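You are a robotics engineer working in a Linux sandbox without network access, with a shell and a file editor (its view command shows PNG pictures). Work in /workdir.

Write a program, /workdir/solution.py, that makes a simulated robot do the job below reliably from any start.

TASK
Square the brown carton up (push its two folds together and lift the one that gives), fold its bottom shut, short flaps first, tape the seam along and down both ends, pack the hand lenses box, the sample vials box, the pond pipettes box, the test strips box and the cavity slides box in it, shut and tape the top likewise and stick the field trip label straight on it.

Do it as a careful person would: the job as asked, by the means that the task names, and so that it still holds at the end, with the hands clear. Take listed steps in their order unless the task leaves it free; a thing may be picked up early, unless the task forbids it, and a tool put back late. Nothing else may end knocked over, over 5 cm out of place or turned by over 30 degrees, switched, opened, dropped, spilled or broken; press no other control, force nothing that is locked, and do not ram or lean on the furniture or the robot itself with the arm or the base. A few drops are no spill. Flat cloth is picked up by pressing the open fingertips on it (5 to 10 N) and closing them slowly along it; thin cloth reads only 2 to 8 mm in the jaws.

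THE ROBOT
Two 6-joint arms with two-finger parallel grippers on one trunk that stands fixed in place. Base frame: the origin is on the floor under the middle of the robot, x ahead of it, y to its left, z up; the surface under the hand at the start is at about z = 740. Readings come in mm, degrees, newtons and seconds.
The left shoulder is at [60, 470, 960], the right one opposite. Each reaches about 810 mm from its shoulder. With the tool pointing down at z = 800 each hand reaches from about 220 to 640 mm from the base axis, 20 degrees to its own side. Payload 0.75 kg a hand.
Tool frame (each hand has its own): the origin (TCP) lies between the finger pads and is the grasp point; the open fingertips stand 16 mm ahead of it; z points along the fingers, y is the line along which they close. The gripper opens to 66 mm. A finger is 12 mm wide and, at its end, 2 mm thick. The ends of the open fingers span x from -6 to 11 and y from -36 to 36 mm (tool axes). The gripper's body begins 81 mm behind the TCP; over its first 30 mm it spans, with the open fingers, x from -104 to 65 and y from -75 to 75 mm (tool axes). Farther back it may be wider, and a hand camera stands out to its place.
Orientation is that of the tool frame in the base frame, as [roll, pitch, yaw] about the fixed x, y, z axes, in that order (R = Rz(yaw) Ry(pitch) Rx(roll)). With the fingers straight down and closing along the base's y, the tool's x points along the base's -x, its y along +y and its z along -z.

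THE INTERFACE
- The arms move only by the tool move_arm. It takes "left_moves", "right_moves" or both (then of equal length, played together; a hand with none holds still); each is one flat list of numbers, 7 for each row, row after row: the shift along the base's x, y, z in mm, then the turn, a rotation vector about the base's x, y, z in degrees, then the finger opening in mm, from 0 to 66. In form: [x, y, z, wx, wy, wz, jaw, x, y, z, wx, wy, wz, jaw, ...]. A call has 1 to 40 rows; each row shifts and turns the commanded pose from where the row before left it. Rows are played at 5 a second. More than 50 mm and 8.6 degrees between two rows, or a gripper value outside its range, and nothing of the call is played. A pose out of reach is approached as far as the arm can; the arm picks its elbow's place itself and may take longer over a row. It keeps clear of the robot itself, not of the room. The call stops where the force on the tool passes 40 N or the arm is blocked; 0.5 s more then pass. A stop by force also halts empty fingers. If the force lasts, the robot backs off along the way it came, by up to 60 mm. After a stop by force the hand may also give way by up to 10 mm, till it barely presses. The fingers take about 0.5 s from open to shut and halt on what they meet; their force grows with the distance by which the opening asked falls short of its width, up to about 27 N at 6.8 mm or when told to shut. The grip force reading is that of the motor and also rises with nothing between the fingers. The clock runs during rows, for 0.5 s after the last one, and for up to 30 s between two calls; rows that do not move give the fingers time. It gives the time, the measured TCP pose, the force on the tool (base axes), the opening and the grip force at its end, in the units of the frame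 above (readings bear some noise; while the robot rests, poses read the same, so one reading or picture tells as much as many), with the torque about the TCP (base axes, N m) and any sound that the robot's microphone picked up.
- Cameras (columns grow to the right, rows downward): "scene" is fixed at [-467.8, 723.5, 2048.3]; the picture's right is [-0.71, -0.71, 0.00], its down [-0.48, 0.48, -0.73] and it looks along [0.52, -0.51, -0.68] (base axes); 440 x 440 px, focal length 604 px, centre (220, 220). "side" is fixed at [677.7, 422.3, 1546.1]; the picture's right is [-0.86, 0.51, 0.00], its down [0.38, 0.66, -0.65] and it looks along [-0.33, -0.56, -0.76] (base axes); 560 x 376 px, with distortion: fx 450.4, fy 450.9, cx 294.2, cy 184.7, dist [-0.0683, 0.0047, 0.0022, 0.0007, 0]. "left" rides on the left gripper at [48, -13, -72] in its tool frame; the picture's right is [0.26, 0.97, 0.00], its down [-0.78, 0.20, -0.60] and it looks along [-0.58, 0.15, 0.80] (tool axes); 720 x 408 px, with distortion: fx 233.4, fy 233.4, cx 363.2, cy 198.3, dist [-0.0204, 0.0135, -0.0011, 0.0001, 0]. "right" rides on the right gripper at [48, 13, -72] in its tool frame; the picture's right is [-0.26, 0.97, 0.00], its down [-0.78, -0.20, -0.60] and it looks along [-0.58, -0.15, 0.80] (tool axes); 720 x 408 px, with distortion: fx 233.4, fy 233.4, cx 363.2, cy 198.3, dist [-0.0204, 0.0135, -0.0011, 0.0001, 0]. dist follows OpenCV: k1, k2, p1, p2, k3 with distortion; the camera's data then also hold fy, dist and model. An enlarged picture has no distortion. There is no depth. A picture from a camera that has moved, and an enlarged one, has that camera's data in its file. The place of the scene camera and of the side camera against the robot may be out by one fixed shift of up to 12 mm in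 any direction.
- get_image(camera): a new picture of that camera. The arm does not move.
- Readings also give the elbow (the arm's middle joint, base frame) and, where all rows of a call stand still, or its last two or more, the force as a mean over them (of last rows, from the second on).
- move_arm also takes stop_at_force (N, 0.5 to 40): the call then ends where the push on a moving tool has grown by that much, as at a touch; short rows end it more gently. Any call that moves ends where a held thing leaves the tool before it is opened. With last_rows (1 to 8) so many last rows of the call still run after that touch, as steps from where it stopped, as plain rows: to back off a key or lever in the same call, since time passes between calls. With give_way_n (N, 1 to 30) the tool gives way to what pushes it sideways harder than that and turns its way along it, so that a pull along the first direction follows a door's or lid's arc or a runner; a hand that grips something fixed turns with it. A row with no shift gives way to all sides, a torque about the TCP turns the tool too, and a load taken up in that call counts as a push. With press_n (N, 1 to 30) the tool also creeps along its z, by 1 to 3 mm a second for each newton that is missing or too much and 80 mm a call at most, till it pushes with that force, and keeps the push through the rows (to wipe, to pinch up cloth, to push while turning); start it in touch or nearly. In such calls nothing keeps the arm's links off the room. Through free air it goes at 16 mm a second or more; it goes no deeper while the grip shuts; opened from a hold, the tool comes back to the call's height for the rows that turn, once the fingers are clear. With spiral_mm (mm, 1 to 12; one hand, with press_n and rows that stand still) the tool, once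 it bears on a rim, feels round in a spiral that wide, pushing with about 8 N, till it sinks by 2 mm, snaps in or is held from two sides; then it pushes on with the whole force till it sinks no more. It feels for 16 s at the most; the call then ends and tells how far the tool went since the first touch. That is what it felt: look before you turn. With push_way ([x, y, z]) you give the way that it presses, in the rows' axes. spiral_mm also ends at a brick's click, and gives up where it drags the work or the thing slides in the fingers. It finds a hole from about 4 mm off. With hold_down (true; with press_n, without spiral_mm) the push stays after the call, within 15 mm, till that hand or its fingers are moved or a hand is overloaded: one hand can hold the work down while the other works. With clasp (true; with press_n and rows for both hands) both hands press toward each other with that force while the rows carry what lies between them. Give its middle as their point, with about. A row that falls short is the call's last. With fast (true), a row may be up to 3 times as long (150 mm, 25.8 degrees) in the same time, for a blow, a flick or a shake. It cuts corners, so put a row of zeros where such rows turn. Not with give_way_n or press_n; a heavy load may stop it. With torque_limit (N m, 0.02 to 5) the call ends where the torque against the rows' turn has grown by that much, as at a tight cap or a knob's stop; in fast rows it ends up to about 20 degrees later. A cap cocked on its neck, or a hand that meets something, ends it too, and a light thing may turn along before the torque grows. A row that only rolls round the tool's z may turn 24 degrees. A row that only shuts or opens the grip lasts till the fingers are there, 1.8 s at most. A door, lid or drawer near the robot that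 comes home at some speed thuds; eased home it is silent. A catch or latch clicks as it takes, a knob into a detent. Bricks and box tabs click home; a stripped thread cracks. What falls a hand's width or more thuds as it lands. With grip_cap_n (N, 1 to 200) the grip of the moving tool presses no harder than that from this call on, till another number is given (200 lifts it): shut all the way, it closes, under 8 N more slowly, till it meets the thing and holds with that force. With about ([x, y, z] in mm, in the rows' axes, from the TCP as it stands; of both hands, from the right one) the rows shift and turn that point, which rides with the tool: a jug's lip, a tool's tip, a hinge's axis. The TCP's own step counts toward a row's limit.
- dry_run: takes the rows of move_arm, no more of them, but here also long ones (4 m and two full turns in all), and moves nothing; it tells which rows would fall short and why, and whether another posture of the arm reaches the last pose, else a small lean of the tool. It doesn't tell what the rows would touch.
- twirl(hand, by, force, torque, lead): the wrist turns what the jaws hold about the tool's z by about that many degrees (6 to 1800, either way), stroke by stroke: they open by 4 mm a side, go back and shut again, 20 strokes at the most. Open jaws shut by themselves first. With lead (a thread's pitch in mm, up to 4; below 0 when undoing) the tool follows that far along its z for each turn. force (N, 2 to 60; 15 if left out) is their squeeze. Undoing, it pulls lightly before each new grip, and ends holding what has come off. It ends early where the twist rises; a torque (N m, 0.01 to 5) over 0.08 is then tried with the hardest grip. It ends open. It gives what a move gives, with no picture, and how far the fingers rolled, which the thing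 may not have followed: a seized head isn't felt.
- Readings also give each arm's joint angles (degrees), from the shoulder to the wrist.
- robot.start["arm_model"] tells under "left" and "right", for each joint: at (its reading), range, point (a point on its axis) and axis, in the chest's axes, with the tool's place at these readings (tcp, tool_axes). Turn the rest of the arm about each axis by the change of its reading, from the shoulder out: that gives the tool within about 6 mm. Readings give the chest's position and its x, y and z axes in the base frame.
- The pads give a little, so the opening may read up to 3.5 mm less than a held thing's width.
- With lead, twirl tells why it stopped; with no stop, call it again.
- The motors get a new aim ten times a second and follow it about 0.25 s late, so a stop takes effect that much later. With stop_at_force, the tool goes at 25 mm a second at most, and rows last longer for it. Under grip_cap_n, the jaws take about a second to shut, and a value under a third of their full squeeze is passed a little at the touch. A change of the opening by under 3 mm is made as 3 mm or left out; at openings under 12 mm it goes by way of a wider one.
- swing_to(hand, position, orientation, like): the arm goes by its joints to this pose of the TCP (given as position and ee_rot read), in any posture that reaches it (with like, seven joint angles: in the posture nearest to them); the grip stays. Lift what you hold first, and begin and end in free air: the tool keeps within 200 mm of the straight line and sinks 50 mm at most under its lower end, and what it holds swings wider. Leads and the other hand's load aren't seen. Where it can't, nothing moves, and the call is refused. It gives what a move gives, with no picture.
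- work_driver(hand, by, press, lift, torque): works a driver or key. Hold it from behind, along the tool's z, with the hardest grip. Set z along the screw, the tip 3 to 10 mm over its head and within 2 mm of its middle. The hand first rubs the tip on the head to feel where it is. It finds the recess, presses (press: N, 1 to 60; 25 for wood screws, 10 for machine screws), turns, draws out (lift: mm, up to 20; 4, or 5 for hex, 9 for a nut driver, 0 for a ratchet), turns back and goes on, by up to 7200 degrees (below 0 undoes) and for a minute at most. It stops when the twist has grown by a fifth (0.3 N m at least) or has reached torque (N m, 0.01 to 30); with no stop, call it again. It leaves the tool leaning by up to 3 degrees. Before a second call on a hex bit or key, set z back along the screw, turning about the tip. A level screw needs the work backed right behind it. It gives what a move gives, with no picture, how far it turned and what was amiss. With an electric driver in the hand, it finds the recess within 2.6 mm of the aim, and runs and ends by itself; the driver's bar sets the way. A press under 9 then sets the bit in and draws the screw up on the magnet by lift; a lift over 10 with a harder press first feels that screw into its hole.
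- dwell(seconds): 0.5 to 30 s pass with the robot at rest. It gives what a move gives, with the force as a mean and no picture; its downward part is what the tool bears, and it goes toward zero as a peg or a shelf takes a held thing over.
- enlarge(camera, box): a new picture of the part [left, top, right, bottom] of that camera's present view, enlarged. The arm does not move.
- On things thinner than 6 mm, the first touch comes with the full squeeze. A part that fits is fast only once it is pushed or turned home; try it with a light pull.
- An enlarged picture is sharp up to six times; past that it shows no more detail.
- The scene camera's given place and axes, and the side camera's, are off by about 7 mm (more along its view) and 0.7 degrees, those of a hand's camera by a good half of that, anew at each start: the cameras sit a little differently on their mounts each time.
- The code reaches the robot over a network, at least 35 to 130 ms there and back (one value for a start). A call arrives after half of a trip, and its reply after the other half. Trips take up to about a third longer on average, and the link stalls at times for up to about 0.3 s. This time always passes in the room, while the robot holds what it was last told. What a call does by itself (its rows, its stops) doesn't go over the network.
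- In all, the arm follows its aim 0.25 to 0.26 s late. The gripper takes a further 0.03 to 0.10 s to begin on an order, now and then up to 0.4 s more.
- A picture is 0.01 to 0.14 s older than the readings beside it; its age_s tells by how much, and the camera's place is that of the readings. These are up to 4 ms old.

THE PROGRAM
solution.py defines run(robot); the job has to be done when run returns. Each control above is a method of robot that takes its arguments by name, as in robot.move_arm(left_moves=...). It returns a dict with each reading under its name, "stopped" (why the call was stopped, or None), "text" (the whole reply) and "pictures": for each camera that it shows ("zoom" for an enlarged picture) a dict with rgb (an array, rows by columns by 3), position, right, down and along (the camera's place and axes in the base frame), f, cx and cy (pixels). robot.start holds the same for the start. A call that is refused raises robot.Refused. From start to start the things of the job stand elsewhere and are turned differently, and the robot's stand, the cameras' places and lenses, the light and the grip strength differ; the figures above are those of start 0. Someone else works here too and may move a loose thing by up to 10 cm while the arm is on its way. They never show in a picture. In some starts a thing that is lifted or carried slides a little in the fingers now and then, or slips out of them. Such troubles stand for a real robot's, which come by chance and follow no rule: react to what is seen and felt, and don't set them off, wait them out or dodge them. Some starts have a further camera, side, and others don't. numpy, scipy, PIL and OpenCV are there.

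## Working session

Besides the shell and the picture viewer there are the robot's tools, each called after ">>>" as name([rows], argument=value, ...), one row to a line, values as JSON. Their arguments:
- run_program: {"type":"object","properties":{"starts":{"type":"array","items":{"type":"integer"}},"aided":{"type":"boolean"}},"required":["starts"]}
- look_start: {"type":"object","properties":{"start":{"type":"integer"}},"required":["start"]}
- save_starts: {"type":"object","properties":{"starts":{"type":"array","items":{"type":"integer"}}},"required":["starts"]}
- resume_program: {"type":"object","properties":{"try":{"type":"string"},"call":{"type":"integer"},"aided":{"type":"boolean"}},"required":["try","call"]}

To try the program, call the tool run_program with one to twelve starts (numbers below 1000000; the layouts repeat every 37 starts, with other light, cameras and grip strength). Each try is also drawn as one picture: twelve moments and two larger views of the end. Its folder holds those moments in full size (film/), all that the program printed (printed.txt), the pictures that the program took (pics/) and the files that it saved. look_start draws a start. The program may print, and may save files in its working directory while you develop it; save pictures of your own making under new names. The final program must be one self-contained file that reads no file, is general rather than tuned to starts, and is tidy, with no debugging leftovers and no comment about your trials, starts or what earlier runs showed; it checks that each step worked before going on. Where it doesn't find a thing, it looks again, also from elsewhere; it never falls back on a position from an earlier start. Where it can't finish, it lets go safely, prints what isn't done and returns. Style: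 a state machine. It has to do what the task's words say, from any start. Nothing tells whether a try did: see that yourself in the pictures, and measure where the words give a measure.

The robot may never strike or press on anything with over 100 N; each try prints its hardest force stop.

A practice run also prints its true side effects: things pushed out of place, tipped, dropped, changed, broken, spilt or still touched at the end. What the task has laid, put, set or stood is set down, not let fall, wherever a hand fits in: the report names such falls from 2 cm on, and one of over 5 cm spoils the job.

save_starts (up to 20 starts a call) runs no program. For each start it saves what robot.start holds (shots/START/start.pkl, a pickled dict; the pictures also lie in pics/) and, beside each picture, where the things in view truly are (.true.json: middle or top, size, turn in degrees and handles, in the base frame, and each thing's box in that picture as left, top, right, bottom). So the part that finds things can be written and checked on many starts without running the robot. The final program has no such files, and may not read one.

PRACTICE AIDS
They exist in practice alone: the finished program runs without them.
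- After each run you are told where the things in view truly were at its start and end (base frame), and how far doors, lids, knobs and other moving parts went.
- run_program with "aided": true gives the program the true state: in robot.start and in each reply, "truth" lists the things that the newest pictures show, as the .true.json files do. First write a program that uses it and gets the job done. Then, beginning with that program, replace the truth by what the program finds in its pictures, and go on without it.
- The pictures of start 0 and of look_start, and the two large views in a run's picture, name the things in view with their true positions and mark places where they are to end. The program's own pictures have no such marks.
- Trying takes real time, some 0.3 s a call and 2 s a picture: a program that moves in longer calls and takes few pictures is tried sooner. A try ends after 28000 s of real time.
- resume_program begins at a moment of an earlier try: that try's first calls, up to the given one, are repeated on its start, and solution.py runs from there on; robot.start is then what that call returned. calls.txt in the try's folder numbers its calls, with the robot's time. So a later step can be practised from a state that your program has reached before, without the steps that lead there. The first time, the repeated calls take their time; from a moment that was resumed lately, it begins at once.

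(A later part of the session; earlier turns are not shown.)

```bash
cd /workdir; wc -l src/*.py; cat tools/ed.py; cat tools/final.sh; cat tools/mk.sh
```

```text
   135 src/dev.py
   187 src/eyes.py
     7 src/head.py
  1042 src/job.py
   188 src/kin.py
     5 src/main.py
   105 src/model.py
   209 src/moves.py
   195 src/rig.py
   119 src/room.py
   218 src/shapes.py
   200 src/sight.py
   132 src/view.py
   139 src/worker.py
  2881 total
def _p(p): return '/workdir/src/'+p+('' if p.endswith('.py') else '.py')
def sub(p,old,new,n=1):
    p=_p(p); s=open(p).read(); assert s.count(old)>=1,(p,old); s=s.replace(old,new) if n==0 else s.replace(old,new,n); open(p,'w').write(s)
def between(p,a,b,new):
    p=_p(p); s=open(p).read(); i=s.index(a); j=s.index(b,i) if b else len(s); open(p,'w').write(s[:i]+new+s[j:])
#!/bin/bash
# clean build
cd /workdir/src; cat head.py kin.py rig.py view.py room.py model.py moves.py sight.py shapes.py eyes.py worker.py job.py main.py | grep -v '# dev$' > ../solution.py; cd ..
python3 -c "import ast;ast.parse(open('solution.py').read())"; python3 -m pyflakes solution.py; wc -l solution.py
#!/bin/bash
# build dev solution.py: mk.sh 'python args for start()'  or  mk.sh exp/X.py
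cd /workdir/src; cat head.py kin.py rig.py view.py room.py model.py moves.py sight.py shapes.py eyes.py worker.py job.py dev.py > ../solution.py; cd ..
if [ -f "$1" ]; then cat "$1" >> solution.py; else printf 'def run(robot):\n    play(*start(robot,%s))\n' "$1" >> solution.py; fi
python3 -c "import ast;ast.parse(open('solution.py').read())"; python3 -m pyflakes solution.py 2>/dev/null | grep undefined
```

```bash
cd /workdir; sed -n 1,200p src/job.py
```

```text
STEPS = ("square the carton up", "fold the bottom shut", "tape the bottom", *(f"pack the {name} box" for name in BOXES),
         "fold the top shut", "tape the top", "stick the label on straight", "put the tape gun back")
MOST_TRIES = 6
FARTHEST_BOX = 610


class Job(Worker):
    """The states of the job; each returns the name of the next one."""

    def __init__(self, rig, eyes):
        super().__init__(rig, eyes)
        self.done, self.tries = set(), collections.Counter()
        self.stances, self.carried, self.packed = ["lying"], {}, {}
        self.hang, self.trim, self.firmer, self.aside = None, np.zeros(3), 0, 0
        self.gun_place, self.gun_shift, self.unchecked_tape = None, np.zeros(3), False
        self.label_plan, self.stuck = None, None

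    def run(self, state="survey"):
        while state:
            mark(self, state)  # dev
            try:
                state = getattr(self, state)()
            except Trouble as trouble:
                print(f"{state}: {trouble}")
                failed(self, state, trouble)  # dev
                self.tries[state, len(self.done)] += 1
                tired = self.tries[state, len(self.done)] >= MOST_TRIES
                state = None if state == "give_up" else "give_up" if tired else "take_stock"
        undone = [step for step in STEPS if step not in self.done]
        print("Not done: " + ", ".join(undone) if undone else "The job is done.")

    # After a step that has not worked

    def let_go(self):
        """Puts back what the hands hold and takes them away from the work."""
        for hand in HANDS[::-1]:
            if self.label_plan and self.label_plan[0] == hand:
                continue
            if hand in self.carried:
                self.return_box(hand)
            elif hand == "right" and self.hang is not None:
                self.return_gun()
            else:
                self.draw_back(hand)
            self.busy.discard(hand)
            if hand == "right":
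                with contextlib.suppress(Trouble):
                    self.park(hand)
        self.rig.adrift.update(HANDS)
        self.park(*HANDS)

    def give_up(self):
        self.let_go()

    def take_stock(self):
        """Looks how things stand and picks the state to go on with."""
        self.let_go()
        if self.edge is None:
            return "survey"
        guesses = [self.carton.but(stance=stance) for stance in self.stances]
        guesses += [guess.opened(angle) for guess in guesses if guess.stance == "lying" for angle in (2.0, 35.0, 82.0)]
        doubts = dict(flaps=0.0) if "tape the top" in self.done else dict(opening=25.0, flaps=25.0)
        self.find_carton(*guesses, size=560, **doubts)
        middle = self.carton.pose[:3, 3]
        for hand in sorted(set(HANDS) - self.busy):
            any(self.look_out(hand, T) for T in lookouts(hand, middle))
        self.eyes.glance(middle, 560)
        self.carton = self.eyes.carton(self.carton, **doubts) or self.carton
        if self.stances[:2] == ["upright", "bottom up"] and self.carton.stance == "upright":
            unturned = self.carton.but(stance="bottom up")
            self.carton = self.carton if "the seam" in self.eyes.bare_places(unturned) else unturned
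        self.park(*HANDS)
        self.stances, flaps, end = [self.carton.stance], self.carton.upper, self.carton.end
        for name in list(self.boxes):
            self.find_box(name)
        if self.label_plan:
            return "lay_label"
        if self.gun_place is not None:
            return "recover_gun"
        if self.carton.stance == "lying":
            return "clear_site"
        if self.misplaced():
            return "bring_back"
        if self.unchecked_tape:
            return "check_tape"
        if f"tape the {end}" in self.done:
            if end == "bottom":
                return "turn_upright"
            return "fetch_label" if self.stuck is None else "check_label"
        if end == "top" and self.boxes:
            return "splay_flaps"
        if f"fold the {end} shut" in self.done or min(flaps["near"], flaps["far"]) > 35:
            return "hold_flaps"
        if flaps["near"] > 25:
            return "fold_near_flap"
        return "brace_carton" if end == "bottom" else "fold_short_flaps"

    def misplaced(self):
        """Whether the carton stands too far from its site; after several failed steps, less will do."""
        carton, stage = self.carton, len(self.done)
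        distance, turn = gap(carton.pose, carton.but(**self.site(carton.stance)).pose)
        slack = 1.0 if sum(count for (_, at), count in self.tries.items() if at == stage) < 3 else 0.45
        shutting = f"tape the {carton.end}" not in self.done and not (carton.end == "top" and self.boxes)
        beyond = shutting and best_posture("left", [holding_down(carton.rim, 12, 0, -12 * Z)])[1] < 1
        return self.tries["bring_back", stage] < 3 and (distance > 35 * slack or turn > 12 * slack or beyond)

    def bring_back(self):
        self.tries["bring_back", len(self.done)] += 1
        self.make_room()
        grip, dip = ((20, 0, 13), 12) if self.carton.end == "top" else ((0, 0, 0), -12)
        self.carry_carton(self.carton.but(**self.site(self.carton.stance)), grip, (dip, dip), 0)
        return "take_stock"

    def find_fallen_gun(self, point):
        self.eyes.seen = []
        for _ in itertools.islice((T for T in lookouts("right", point) if self.look_out("right", T)), 2):
            self.eyes.glance(point, 640, keep=True)
        self.gun = self.find("gun", lambda: self.eyes.fallen_gun(self.carton.blocks()), point, 640, fresh=False)

    def topple_gun(self):
        """Takes a gun that stands on its edge by the handle, and tips it over onto its plate."""
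        G, ways = self.gun, []
        along, foot = np.cross(G[:3, 2], Z), apply(G, (38, 9, -27)) * (1, 1, 0) + TABLE * Z
        for side, lean in itertools.product((1, -1), (0, 20, -20)):
            T = placed(rot(G[:3, 2], lean) @ frame(-Z, x=side * along), PINCH, apply(G, GUN_GRIP))
            tipped = [placed(rot(along, angle), foot, foot) @ T for angle in (16, 32, 48)]
            ways.append([T @ pose(None, -back * Z) for back in (110, 40, 0)] + tipped + [tipped[-1] @ pose(None, -90 * Z)])
        way = max(ways, key=lambda way: min(best_posture("right", way)[1], 10))
        self.take_handle(way, FULL_GRIP_N, 34.0)
        self.rig.move(right=way[3:6], step=10, turn=4, hold=1)
        self.rig.grip("right", OPEN)
        self.rig.move(right=way[6], step=12)

    def hoist_gun(self):
        """Lifts a gun that lies flat, either way up, with a light grip till it hangs from the jaws."""
        up = np.sign(self.gun[2, 2])
        hang = vec(-90 * up, 0, 0, 0, 5 * up - 5)
        T = self.gun @ inverse(gun_in_hand(*hang))
        top = placed(T[:3, :3], PINCH, SHOULDER["right"] * (1, 1, 0) + 400 * heading(bearing("right", T[:3, 3])) + (TABLE + 290) * Z)
        self.take_handle([shifted(T, z * Z) for z in (110, 40, 2)] + [top], GUN_SWING_N)
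        self.gun, self.hang = self.gun_place, hang * (0.25, 1, 1, 1, 1)
        self.rig.move(right=[shifted(T, 60 * Z), top], step=12, hold=3)
        self.rig.grip("right", SHUT, rows=6, grip_cap_n=FULL_GRIP_N)
        self.watch_gun(unsure=True)

    def recover_gun(self):
        """Sees to it that the gun lies in its place again, also if it has slipped from the jaws."""
        for _ in range(4):
            self.eyes.glance(self.gun_place[:3, 3], 400)
            if self.gun_is_back(self.eyes.level_thing("gun", self.gun_place)):
                return "take_stock"
            self.find_fallen_gun((self.gun[:3, 3] + vec(430, -400, TABLE)) / 2)
            self.find_fallen_gun(self.gun[:3, 3])
            log("   fallen", self.gun[:3, 3], yaw_of(self.gun), self.gun[:3, 2], self.eyes.last.hits, self.eyes.last.share)  # dev
            if self.gun_is_back(self.gun):
                return "take_stock"
            if abs(self.gun[2, 2]) < 0.5:
                self.topple_gun()
            else:
                self.hoist_gun()
                self.return_gun()
        raise Trouble("the gun is not back in its place")

    # The flat carton

    def survey(self):
        rig, eyes = self.rig, self.eyes
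        eyes.seen = []
        for postures in zip(*SURVEY.values()):
            rig.sweep({hand: [vec(*joints)] for hand, joints in zip(SURVEY, postures)}, hold=1)
            eyes.seen += [eyes.look(hand) for hand in HANDS]
        eyes.calibrate_hands()
        self.park(*HANDS)
        middle, flat = vec(400, -150, TABLE), Carton("lying", 0, 0, -90, 2.0)
        self.carton = self.find("carton", lambda: eyes.carton(flat, anywhere=True), middle, 600, fresh=False)
        for name in BOXES:
            self.find_box(name, fresh=False)
        self.gun, self.label = self.find_level("gun", None, fresh=False), self.find_level("label", None, fresh=False)
        mat = self.find("mat", lambda: eyes.mat(self.carton), middle, 600, fresh=False)
        self.edge = mat[0, 3] - 178
        card = panel_blocks(self.carton)
        parts = [("card", card, []), ("mat", moved(MAT_TOP, mat), card), ("white", moved(LABEL_WHITE, self.label), []),
                 ("red", moved(GUN_HANDLE + GUN_HUB, self.gun), moved(GUN_ROLL, self.gun))]
        parts += [(name, *(moved(blocks, T) for blocks in box_looks(BOXES[name]))) for name, T in self.boxes.items()]
        boxes = np.mean([T[:3, 3] for T in self.boxes.values()], axis=0)
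        eyes.calibrate_fixed(parts, [self.carton.pose[:3, 3], self.gun[:3, 3], boxes])
        return "clear_site"

    def site(self, stance):
        """Where both arms can work on the carton, between the table's edge and the label's feeder."""
        x = max(322.0, self.edge + 90)
        feeder = apply(self.label, [(-62, -27, 0), (62, -27, 0)])[:, 0].min()
        if stance == "lying":
            return dict(stance=stance, yaw=-90.0, x=min(x + 25, feeder - 130), y=-195.0)
        if stance == "bottom up":
            return dict(stance=stance, yaw=-90.0, x=x, y=-157 - 0.2 * (x - 322))
        x = max(x, np.clip(feeder - 155, 310 if "tape the top" in self.done else 350, 370))
        return dict(stance=stance, yaw=-91.5, x=x, y=-155 - 0.25 * max(self.edge - 228, 0) if self.boxes else -146.0)
```

```bash
cd /workdir; sed -n 200,640p src/job.py
```

```text
        return dict(stance=stance, yaw=-91.5, x=x, y=-155 - 0.25 * max(self.edge - 228, 0) if self.boxes else -146.0)

    def clear_site(self):
        """Moves what lies in the way, and the boxes that the standing carton would put out of reach."""
        self.make_room(150)
        for name in self.nearest_first():
            if self.remoteness(name) > FARTHEST_BOX:
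                self.shift_box(name, self.free_places(name), near_will_do=True)
        self.park("left")
        return "stand_bottom_up" if self.carton.opening > 65 else "drag_carton"

    def drag_carton(self):
        """Walks the flat carton to where both hands can get at its folds, each time by the end that has farther to go."""
        rig, goal = self.rig, self.carton.but(opening=2.0, **self.site("lying"))
        for _ in range(6):
            F, G = self.carton.foot, goal.foot
            distance, turn = gap(F, G)
            if distance < 18 and turn < 5 and self.carton.opening < 15:
                return "open_carton"
            ways = []
            for u in (75,) if self.carton.opening > 15 or turn < 4 else (195, -62):
                shift = apply(G, u * X) - apply(F, u * X)
                way = [on_flat_carton(F, u, 70 + self.carton.slant[2]), on_flat_carton(F, u, 12), on_flat_carton(F, u, 0, -6 * Z),
                       *(on_flat_carton(blend(F, G, t), u, 0, 2 * unit(shift) - 6 * Z) for t in np.linspace(0.25, 1, 4)),
                       on_flat_carton(G, u), on_flat_carton(G, u, 90)]
                ways.append((best_posture("right", way)[1] > 5, np.linalg.norm(shift) + 0.2 * np.sign(u) * shift @ F[:3, 0], way))
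            way = max(ways, key=lambda way: way[:2])[2]
            log("   drag", [(w[0], round(w[1])) for w in ways])  # dev
            self.begin("right", way, OPEN)
            self.confirm_carton()
            rig.move(right=way[1], step=15)
            rig.move(right=way[2], step=2.5, hold=1)
            rig.move(right=way[3:7], step=10, turn=3, hold=1)
            rig.move(right=way[7:])
            creased = self.carton.opening > 5
            self.find_carton(goal.opened(2.0 + 6 * creased), opening=15.0 * creased)
        raise Trouble("the flat carton does not follow the hand")

    def open_carton(self):
        """Pushes the two folds together, lifts the one that gives and bends it past square."""
        rig, F = self.rig, self.carton.foot
        left_end, right_end = -LONG / 2, LONG / 2 + SHORT
        ajar = (self.carton.opening - 2.5) * (self.carton.opening > 5)
        tips = {"left": FINGERTIP, "right": FINGERTIP - Y * OPEN / 2}

        def tip(hand):
            return apply(rig.arms[hand].pose, tips[hand])

        def span():
            return np.linalg.norm(tip("left") - tip("right"))

        self.begin("right", [chisel("right", F, right_end + 14, 45)] + [raised_fold(F, a) for a in (0, 45, 90, 135)], OPEN)
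        self.begin("left", [chisel("left", F, left_end - 14, z) for z in (45, 0)], SHUT)
        self.confirm_carton()
        F = self.carton.foot
        rig.move(left=chisel("left", F, left_end - 14, 8), right=chisel("right", F, right_end + 14, 8), step=15)
        rig.move(left=chisel("left", F, left_end - 14, 0, -6 * Z), right=chisel("right", F, right_end + 14, 0, -6 * Z),
                 step=4, hold=1)
        heights = ((1.5, 4.5), (1.0, 4.5), (1.5, 4.0), (1.0, 5.0))[self.tries["open_carton", 0] % 4]
        FL, FR = (shifted(F, Z * (tip(hand)[2] - MAT + height)) for hand, height in zip(HANDS, heights))
        rig.move(left=[chisel("left", FL, left_end - 12, 3), chisel("left", FL, left_end - 6, 0)],
                 right=[raised_fold(FR, ajar + 1, off=12), raised_fold(FR, ajar, off=6)], step=4, hold=1)
        rig.settle(*HANDS, within=0.6)
        rig.move(left=chisel("left", FL, left_end + 1, 0, X * 6), right=raised_fold(FR, ajar, 6, off=-1), step=3, hold=1)
        flat = span()
        rig.move(right=raised_fold(FR, ajar + 8, 8, off=-1), step=5)
        caught = span() > LONG + SHORT - 12
        log("   span", flat, span(), end="")  # dev
        if caught:
            rig.move(left=chisel("left", FL, left_end, 0, X * 20), right=raised_fold(FR, ajar + 12, 20), step=4, hold=1)
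            rig.move(right=[raised_fold(FR, a, 20) for a in (20 + ajar / 2, 28)], step=8, hold=1)
        log("", flat - span(), FL[2, 3] - MAT, FR[2, 3] - MAT)  # dev
        if not (caught and 5 < flat - span() < 24):
            rig.move(left=chisel("left", FL, left_end - 10, 3), right=raised_fold(FR, 15, off=10), step=6)
            raise Trouble("the fold did not give")
        rig.move(left=[chisel("left", FL, left_end, 0, X * 12)] * 4,
                 right=[raised_fold(FR, a, 14) for a in (40, 55, 70, 84)], step=12)
        rig.move(right=raised_fold(FR, 86, 18, 5), step=6)
        self.carton = self.carton.but(opening=85.0, x=F[0, 3], y=F[1, 3])
        rig.move(left=[chisel("left", FL, left_end - 20, 5), chisel("left", FL, left_end - 120, 130)])
        rig.move(right=[raised_fold(FR, a, push, 6) for a, push in ((95, 18), (105, 16), (120, 12), (134, 10))], step=12)
        rig.move(right=[raised_fold(FR, a, off=off) for a, off in ((125, 0), (110, 0), (95, 0), (85, 8), (75, 70))], step=16)
        self.find_carton(self.carton, self.carton.opened(35.0), self.carton.opened(5.0), opening=15.0)
        if self.carton.opening < 65:
            raise Trouble("the carton has sprung back")
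        return "stand_bottom_up"

    def carry_carton(self, end, grip, dips, turn):
        """Clasps the carton by its end walls, turns it about its length and sets it down as `end`."""
        rig, B = self.rig, end.pose

        def stops():
            A, back = self.carton.pose, B @ pose(rot(X, -turn))
            way = [(A, dips[0]), (shifted(A, 12 * Z), dips[0])]
            for t in np.linspace(0, 1, 2 + abs(turn) // 22):
                C = blend(A, back, t) @ pose(rot(X, turn * t))
                lowest = apply(C @ inverse(A), self.carton.corners())[:, 2].min()
                way.append((shifted(C, Z * (MAT + (48 if turn else 14) - lowest)), dips[0] + (dips[1] - dips[0]) * t))
            return way + [(shifted(B, 14 * Z), dips[1])]

        def both(*way, **how):
            return {hand: [clasp(hand, C, grip, dip, **how) for C, dip in way] for hand in HANDS}

        for hand in HANDS:
            near = clasp(hand, shifted(self.carton.pose, 45 * Z), grip, dips[0], off=50)
            self.begin(hand, [near] + both(*stops())[hand], OPEN - 10 - abs(grip[1]) * 0.4)
        self.confirm_carton()
        way = stops()
        rig.move(**both((shifted(way[0][0], 20 * Z), dips[0]), off=20))
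        rig.move(**both(way[0], off=12), hold=1)
        rig.move(**both(way[0], force=12), step=4, hold=1)
        self.stances = list(dict.fromkeys([end.stance, self.carton.stance] + ["lying"] * bool(turn)))
        rig.move(**both(*way[1:], force=12), step=16)
        rig.move(**both((shifted(B, Z), dips[1]), force=12), step=4, hold=1)
        rig.move(**both((shifted(B, Z), dips[1]), off=10), step=5)
        rig.move(**both((shifted(B, 20 * Z), dips[1]), off=20))
        rig.move(**both((shifted(B, 45 * Z), dips[1]), off=55))
        self.find_carton(end)
        self.stances = [end.stance]

    def stand_bottom_up(self):
        self.carry_carton(self.carton.but(opening=90.0, **self.site("bottom up")), (0, 40, 0), (0, -12), -90)
        self.done.add("square the carton up")
        return "take_stock" if "fold the bottom shut" in self.done else "brace_carton"

    def brace_carton(self):
        """Creases one short flap inward, where it keeps the walls square."""
        rig, B, start = self.rig, self.carton.rim, self.carton.upper["left"]
        if start > 15:
            return "fold_short_flaps"
        self.begin("right", [on_flap_top(B, start, 120)] + [on_flap_top(B, a) for a in (start, 55)], OPEN)
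        B = self.confirm_carton()
        rig.move(right=on_flap_top(B, start), step=16, hold=1)
        if rig.grip("right", SHUT, grip_cap_n=FULL_GRIP_N) < 1:
            raise Trouble("the short flap is not in the jaws")
        goal = self.carton.but(**self.site("bottom up"))
        G = goal.rim @ pose(None, -X * LONG / 2) @ pose(rot(Z, -6)) @ pose(None, X * LONG / 2)
        rig.move(right=[on_flap_top(blend(B, G, a / 55), a) for a in (10, 20, 30, 40, 48, 55, 55)], step=12, hold=1)
        rig.move(right=[on_flap_top(G, a) for a in (45, 35, 26)], step=12, hold=1)
        rig.grip("right", 24)
        rig.move(right=on_flap_top(G, 26, 120))
        self.find_carton(goal.folded(left=26))
        return "fold_short_flaps"

    def turn_upright(self):
        self.park(*HANDS)
        self.make_room()
        self.carry_carton(self.carton.but(**self.site("upright")), (14, 0, 13), (-12, 12), 180)
        return "splay_flaps"

    def splay_flaps(self):
        """Bends the top flaps outward, two at a time, so that the hand fits between them."""
        rig = self.rig
        for sides, farthest in ((("left", "right"), (56, 70)), (("near", "far"), (80, 92))):
            if max(self.carton.upper[side] for side in sides) < -18:
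                continue

            def both(angles, lift=0.0, force=0.0):
                return {hand: [in_flap(self.carton.rim, side, min(a, most), force * (a > 0), lift) for a in angles]
                        for hand, side, most in zip(HANDS, sides, farthest)}

            arc = np.linspace(-28, max(farthest), 11)
            for hand in HANDS:
                self.begin(hand, both([-28], 60)[hand] + both(arc)[hand], SHUT)
            self.confirm_carton()
            rig.move(**both(arc, force=3), step=12, hold=2)
            rig.move(**both([60, 45, 30]), step=15)
            rig.move(**both([20], 70))
            self.find_carton(self.carton.folded(**{side: -0.6 * (most - 12) for side, most in zip(sides, farthest)}), flaps=15.0)
        if max(self.carton.upper.values()) > -4:
            raise Trouble("a top flap still stands in the way")
        return "pack_boxes"

    # The boxes

    def work_zone(self, beyond=80):
        """Where the carton, and the hands that clasp it, come low over the table."""
        x = self.site("bottom up")["x"]
        return [block(HERE, (x - 90, -385, TABLE - 20), (x + beyond, 135, TABLE + 80)),
                block(HERE, (x - 45, -465, TABLE - 20), (x + 50, 165, TABLE + 80))]

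    def make_room(self, beyond=80):
        """Takes the boxes and the gun out of the work zone."""
        zone = self.work_zone(beyond)
        self.clear(zone)
        aside = next(y for y in itertools.count(0, 5) if clearance(apply(self.gun, GUN_SKIN) - y * Y, zone) > -5)
        if aside:
            self.slide_gun(-(aside + 15) * Y)

    def has_room(self, hand, name, tool, room):
        """Whether the open hand gets down to this pose, between the things round a box."""
        others, fingers = self.things(name)[1:], hand_skin(OPEN)
        return (best_posture(hand, [shifted(tool, 60 * Z), tool])[1] > 3 and apply(tool, fingers)[:, 2].min() > TABLE + 2
                and all(clearance(apply(shifted(tool, z * Z), fingers), others) > room for z in (0, 20, 40, 60)))

    def plan_carry(self, hand, name, T, places, packing=False):
        """A grip that serves on the box at T and at one of the places, or None."""
        for grab, held in box_grips(BOXES[name], packing):
            if self.has_room(hand, name, T @ grab, 3):
                for place in places:
                    if (place @ held)[0, 0] < 0 if packing else self.has_room(hand, name, place @ held, 6):
                        return grab, held, place
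        return None

    def holds_box(self, hand, name):
        return abs(self.rig.arms[hand].width - BOXES[name][1] + 1) < 5

    def check_held(self, hand):
        name = self.carried[hand][0]
        if not self.holds_box(hand, name):
            raise Trouble(f"the {name} box has left the jaws")

    def take_box(self, hand, name, grab, held):
        """Picks a box up; gives False if a last look shows that it needs another grip."""
        rig, size, before = self.rig, BOXES[name], self.boxes[name]
        self.begin(hand, [shifted(before @ grab, 60 * Z), before @ grab], OPEN)
        self.busy.add(hand)
        self.find_box(name)
        distance, turn = gap(before, self.boxes[name])
        if distance > 14 or turn > 10:
            self.busy.discard(hand)
            self.tries["take_box", name] += 1
            if self.tries["take_box", name] % 3 == 0:
                raise Trouble(f"the {name} box is not where it was")
            return False
        pick = self.boxes[name] @ grab
        rig.move(**{hand: shifted(pick, 22 * Z)}, step=20)
        rig.settle(hand, tries=1, within=2.0)
        peek_box(self, hand, name, pick)  # dev
        rig.move(**{hand: pick}, step=10, hold=1)
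        rig.settle(hand, tries=1, within=4.0)
        log("   pick", name, rig.arms[hand].pose[:3, 3] - pick[:3, 3])  # dev
        peek_box(self, hand, name, pick)  # dev
        if rig.arms[hand].pose[2, 3] > pick[2, 3] + 9:
            raise Trouble(f"the fingers have landed on the {name} box")
        rig.grip(hand, SHUT, rows=6, grip_cap_n=BOX_GRIP_N)
        if not self.holds_box(hand, name):
            raise Trouble(f"the {name} box is not in the jaws")
        self.carried[hand], self.load[hand] = (name, held), apply(inverse(held), skin(-size / 2, size / 2))
        rig.move(**{hand: [shifted(pick, 12 * Z), shifted(pick, 60 * Z)]}, step=15, hold=1)
        self.check_held(hand)
        return True

    def set_box(self, hand, place, over=60.0):
        """Sets the carried box down at a place, coming from so high over it."""
        rig, (name, held) = self.rig, self.carried[hand]
        self.begin(hand, [shifted(place @ held, over * Z), place @ held], without=[name])
        self.check_held(hand)
        seen = self.eyes.box_in_hand(hand, name, held)
        if seen is not None and gap(seen, held)[0] > 4:
            held = seen
            self.carried[hand] = name, held
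        put = place @ held
        rig.move(**{hand: [shifted(put, over * Z), shifted(put, 40 * Z)]}, step=20, hold=1)
        rig.settle(hand, tries=1, within=1.5)
        rig.move(**{hand: put}, step=8, hold=1)
        if rig.arms[hand].pose[2, 3] > put[2, 3] + 3:
            rig.settle(hand, tries=1)
        log("   put", name, rig.arms[hand].pose[:3, 3] - put[:3, 3])  # dev
        if rig.arms[hand].pose[2, 3] > put[2, 3] + 9:
            raise Trouble(f"something is in the way of the {name} box")
        rig.grip(hand, min(BOXES[name][1] + 8, OPEN), grip_cap_n=FULL_GRIP_N)
        self.boxes[name] = place
        del self.carried[hand], self.load[hand]
        rig.move(**{hand: [shifted(put, 25 * Z), shifted(put, over * Z)]}, step=20)
        self.busy.discard(hand)

    def return_box(self, hand):
        """Puts the carried box down, if it is still in the jaws: where it was taken, or else at a free place."""
        arm, (name, held) = self.rig.arms[hand], self.carried[hand]
        free = (T for T in self.free_places(name, hand) if self.has_room(hand, name, T @ held, 6))
        for place in itertools.chain([self.boxes[name]], itertools.islice(free, 0, 9, 3)):
            with contextlib.suppress(Trouble):
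                self.rig.move(**{hand: shifted(arm.goal, Z * np.clip(TABLE + 170 - arm.goal[2, 3], 10, 130))}, step=15)
            with contextlib.suppress(Trouble):
                self.set_box(hand, place)
            if hand not in self.carried or not self.holds_box(hand, name):
                self.carried.pop(hand, None)
                self.load.pop(hand, None)
                return
        raise Trouble(f"the {name} box cannot be set down")

    def remoteness(self, name):
        return np.linalg.norm(self.boxes[name][:2, 3] - SHOULDER["left"][:2])

    def nearest_first(self):
        return sorted(self.boxes, key=self.remoteness)

    def free_places(self, name, hand="left"):
        """Places for a box on the left, within reach of this hand and clear of the other things."""
        size, others, zone = BOXES[name], self.things(name)[1:], self.work_zone()
        rows = range(190, 431, 40) if hand == "left" else range(110, 0, -30)
        spots = [vec(x, y, TABLE + size[2] / 2) for y in rows for x in np.arange(self.edge + 65, 521, 40)]
        places = [pose(rot(Z, bearing("left", at) + turn), at) for turn in (0, 60, 120) for at in spots]
        top = skin(-size / 2 + size[2] * Z, size / 2)
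        return [T @ pose(rot(Z, turn)) for T in places for turn in (0, 180)
                if clearance(apply(T, top), others) > 35 and (hand == "right" or clearance(apply(T, top), zone) > 6)]

    def pull_box(self, name):
        """Draws a box that no grip reaches toward the left arm, with the fingertips on its top."""
        T, size, others = self.boxes[name], BOXES[name], self.things(name)[1:]
        sides = apply(T, skin(-size / 2, size / 2, 15.0))
        for way, shift in box_pulls(T, size):
            lane = np.vstack([sides + share * shift for share in np.linspace(0.15, 1, 6)])
            if (clearance(lane, others) > 6 and lane[:, 0].min() > self.edge + 10 and best_posture("left", way)[1] > 0
                    and min(clearance(apply(P, hand_skin(SHUT)), others) for P in way) > 2):
                self.park("right")
                self.begin("left", way, SHUT)
                self.rig.move(left=way[1:3], step=6, hold=1)
                self.rig.move(left=way[3:], step=8)
                self.boxes[name] = shifted(T, 0.8 * shift)
                self.find_box(name)
                return True
        return False

    def topple_box(self, name):
        """Takes a box that stands on a long side by its upper edge, and tips it over onto its bottom."""
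        rig, size, others = self.rig, BOXES[name][[0, 2, 1]], self.things(name)[1:]
        S = self.boxes[name] @ pose(rot(X, 90))
        foot, jaw = apply(S, -size / 2 * (0, 1, 1)), size[1] + 12
        for (grab, _), hand in itertools.product(box_grips(size), HANDS):
            way = [placed(rot(S[:3, 0], angle), foot, foot + 2 * Z) @ S @ grab for angle in (0, 16, 32, 46)]
            way = [shifted(way[0], 60 * Z), *way, way[-1] @ pose(None, -60 * Z)]
            fingers = np.vstack([apply(T, hand_skin(jaw)) for T in way[2:]])
            if (self.has_room(hand, name, way[1], 3) and best_posture(hand, way)[1] > 3
                    and clearance(fingers, others) > 3 and fingers[:, 2].min() > TABLE + 2):
                self.park(OTHER[hand])
                self.begin(hand, way, OPEN)
                rig.move(**{hand: way[1]}, step=10, hold=1)
                rig.grip(hand, SHUT, rows=6, grip_cap_n=BOX_GRIP_N)
                rig.move(**{hand: way[2:5]}, step=8, turn=4, hold=1)
                rig.grip(hand, jaw, grip_cap_n=FULL_GRIP_N)
                rig.move(**{hand: way[5]}, step=6)
                self.boxes[name] = shifted(S, -size[2] / 1.2 * S[:3, 1])
                self.find_box(name)
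                return
        raise Trouble(f"no hand can tip the {name} box back")

    def shift_box(self, name, places, near_will_do=False):
        """Carries a box to one of the places, if need be by way of another one or after drawing it nearer."""
        ways = [(hand, places) for hand in HANDS] + [(hand, self.free_places(name, hand)) for hand in HANDS]
        for _ in range(6):
            if self.boxes[name][2, 2] < 0.5:
                self.topple_box(name)
                continue
            plans = ((way, self.plan_carry(way[0], name, self.boxes[name], way[1])) for way in ways)
            (hand, goals), plan = next((found for found in plans if found[1]), (ways[0], None))
            if plan:
                grab, held, place = plan
                self.park(OTHER[hand])
                if self.take_box(hand, name, grab, held):
                    self.set_box(hand, place)
                    self.find_box(name)
                    if goals is places:
                        return
            elif near_will_do and self.remoteness(name) <= FARTHEST_BOX:
                return
            elif not self.pull_box(name):
                break
        raise Trouble(f"no hand gets at the {name} box")

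    def clear(self, zone, but=None):
        """Moves the boxes that lie in a zone to free places."""
        for name in self.nearest_first():
            if name != but and clearance(apply(self.boxes[name], skin(-BOXES[name] / 2, BOXES[name] / 2)), zone) < 0:
                self.shift_box(name, self.free_places(name))

    def hand_over(self, name):
        """Brings a box to a place where the right hand can take it squarely, even if it is set down a little off."""
        size = BOXES[name]
        middle = vec(max(self.edge + 42, 270), 70, TABLE + size[2] / 2)
        self.clear([block(pose(None, middle), (-58, -70, -30), (58, 70, 30))], but=name)
        shifts = (0, 0, 0), (0, -10, 0), (0, 10, 0), (-10, 0, 0), (0, -20, 0)
        spots = [pose(rot(Z, yaw), middle + shift) for yaw in (85, 110, 60, 135, 35) for shift in shifts]
        square = [grab for grab, _ in itertools.islice(box_grips(size, upright=True), 2)]
        for slack in (5, 2.5, 0):
            sure = [T for T in spots if any(all(self.has_room("right", name, shifted(T, slack * way) @ grab, 3)
                                                for way in (X, Y, -X, -Y)) for grab in square)]
            if len(sure) > 3:
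                break
        log("   relay", slack, len(sure))  # dev
        self.shift_box(name, [T @ pose(rot(Z, turn)) for T in sure for turn in (0, 180)])

    def pack_boxes(self):
        """Packs one box, which the right hand takes upright."""
        name = next((name for name in BOXES if name in self.boxes), None)
        if name is None:
            self.park(*HANDS)
            return "fold_short_flaps"
        places = [packed(self.carton.rim, name) @ pose(rot(Z, turn)) for turn in (0, 180)]
        if not self.plan_carry("right", name, self.boxes[name], places, packing=True):
            self.hand_over(name)
        plan = self.plan_carry("right", name, self.boxes[name], places, packing=True)
        if not plan:
            raise Trouble(f"the right hand cannot take the {name} box")
        grab, held, place = plan
        self.park("left")
        if not self.take_box("right", name, grab, held):
            return "pack_boxes"
        place = inverse(self.carton.rim) @ place
        self.set_box("right", self.confirm_carton() @ place, 125.0)
        self.measure_carton()
        if not self.eyes.box_shows(name, self.boxes[name]):
            raise Trouble(f"the {name} box does not show in the carton")
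        self.packed[name] = self.boxes.pop(name)
        self.done.add(f"pack the {name} box")
        peek(self)  # dev
        return "pack_boxes"

    # Shutting the upper end

    def fold_short_flaps(self):
        """Folds both short flaps in, and leaves the right fingers standing between their edges to hold them."""
        if self.misplaced():
            return "bring_back"
        rig, flaps = self.rig, self.carton.upper
        left, right = min(flaps["left"], SPLAYED) if self.carton.end == "top" else flaps["left"], flaps["right"]
        w, shares = np.interp(flaps["far"], [-45, 0], [33, 19]), np.linspace(0, 1, 10)

        def arcs(B):
            return ([on_left_flap(B, a, force=np.interp(a - left, [0, 20], [0, 5])) for a in left + shares * (93 - left)],
                    [on_right_flap(B, a, w, force=np.interp(a - right, [0, 20], [0, 4.5])) for a in right + shares * (93 - right)])

        B = self.carton.rim
        lefts, rights = arcs(B)
        self.begin("left", [on_left_flap(B, left, 45)] + lefts, 30.0)
        self.begin("right", [shifted(on_right_flap(B, right, w, 14), 50 * Z)] + rights + [wedge(B, OPEN / 2, -36, w=w)], OPEN)
        B = self.confirm_carton()
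        lefts, rights = arcs(B)
        rig.move(left=on_left_flap(B, left, 6), right=on_right_flap(B, right, w, 6), step=15, hold=1)
        rig.settle(*HANDS)
        rig.move(left=lefts, right=rights, step=9, hold=1)
        B = self.measure_carton(self.carton.folded(left=100, right=100))
        rig.move(right=[wedge(B, u, z, -5 * Z, w) for u, z in ((42, -16), (31, -24), (31, -35))], step=5, hold=1)
        depth = apply(inverse(B) @ rig.right.pose, FINGERTIP)[2]
        log("   tip", apply(inverse(B) @ rig.right.pose, FINGERTIP))  # dev
        if depth > -22:
            raise Trouble("the short flaps do not go down")
        B = self.measure_carton()
        rig.move(right=wedge(B, OPEN / 2, -31, -4 * Z, w), step=4, hold=1)
        self.exits["right"] = [(54, [wedge(B, OPEN / 2, z, w=w) for z in (-20, 100)])]
```

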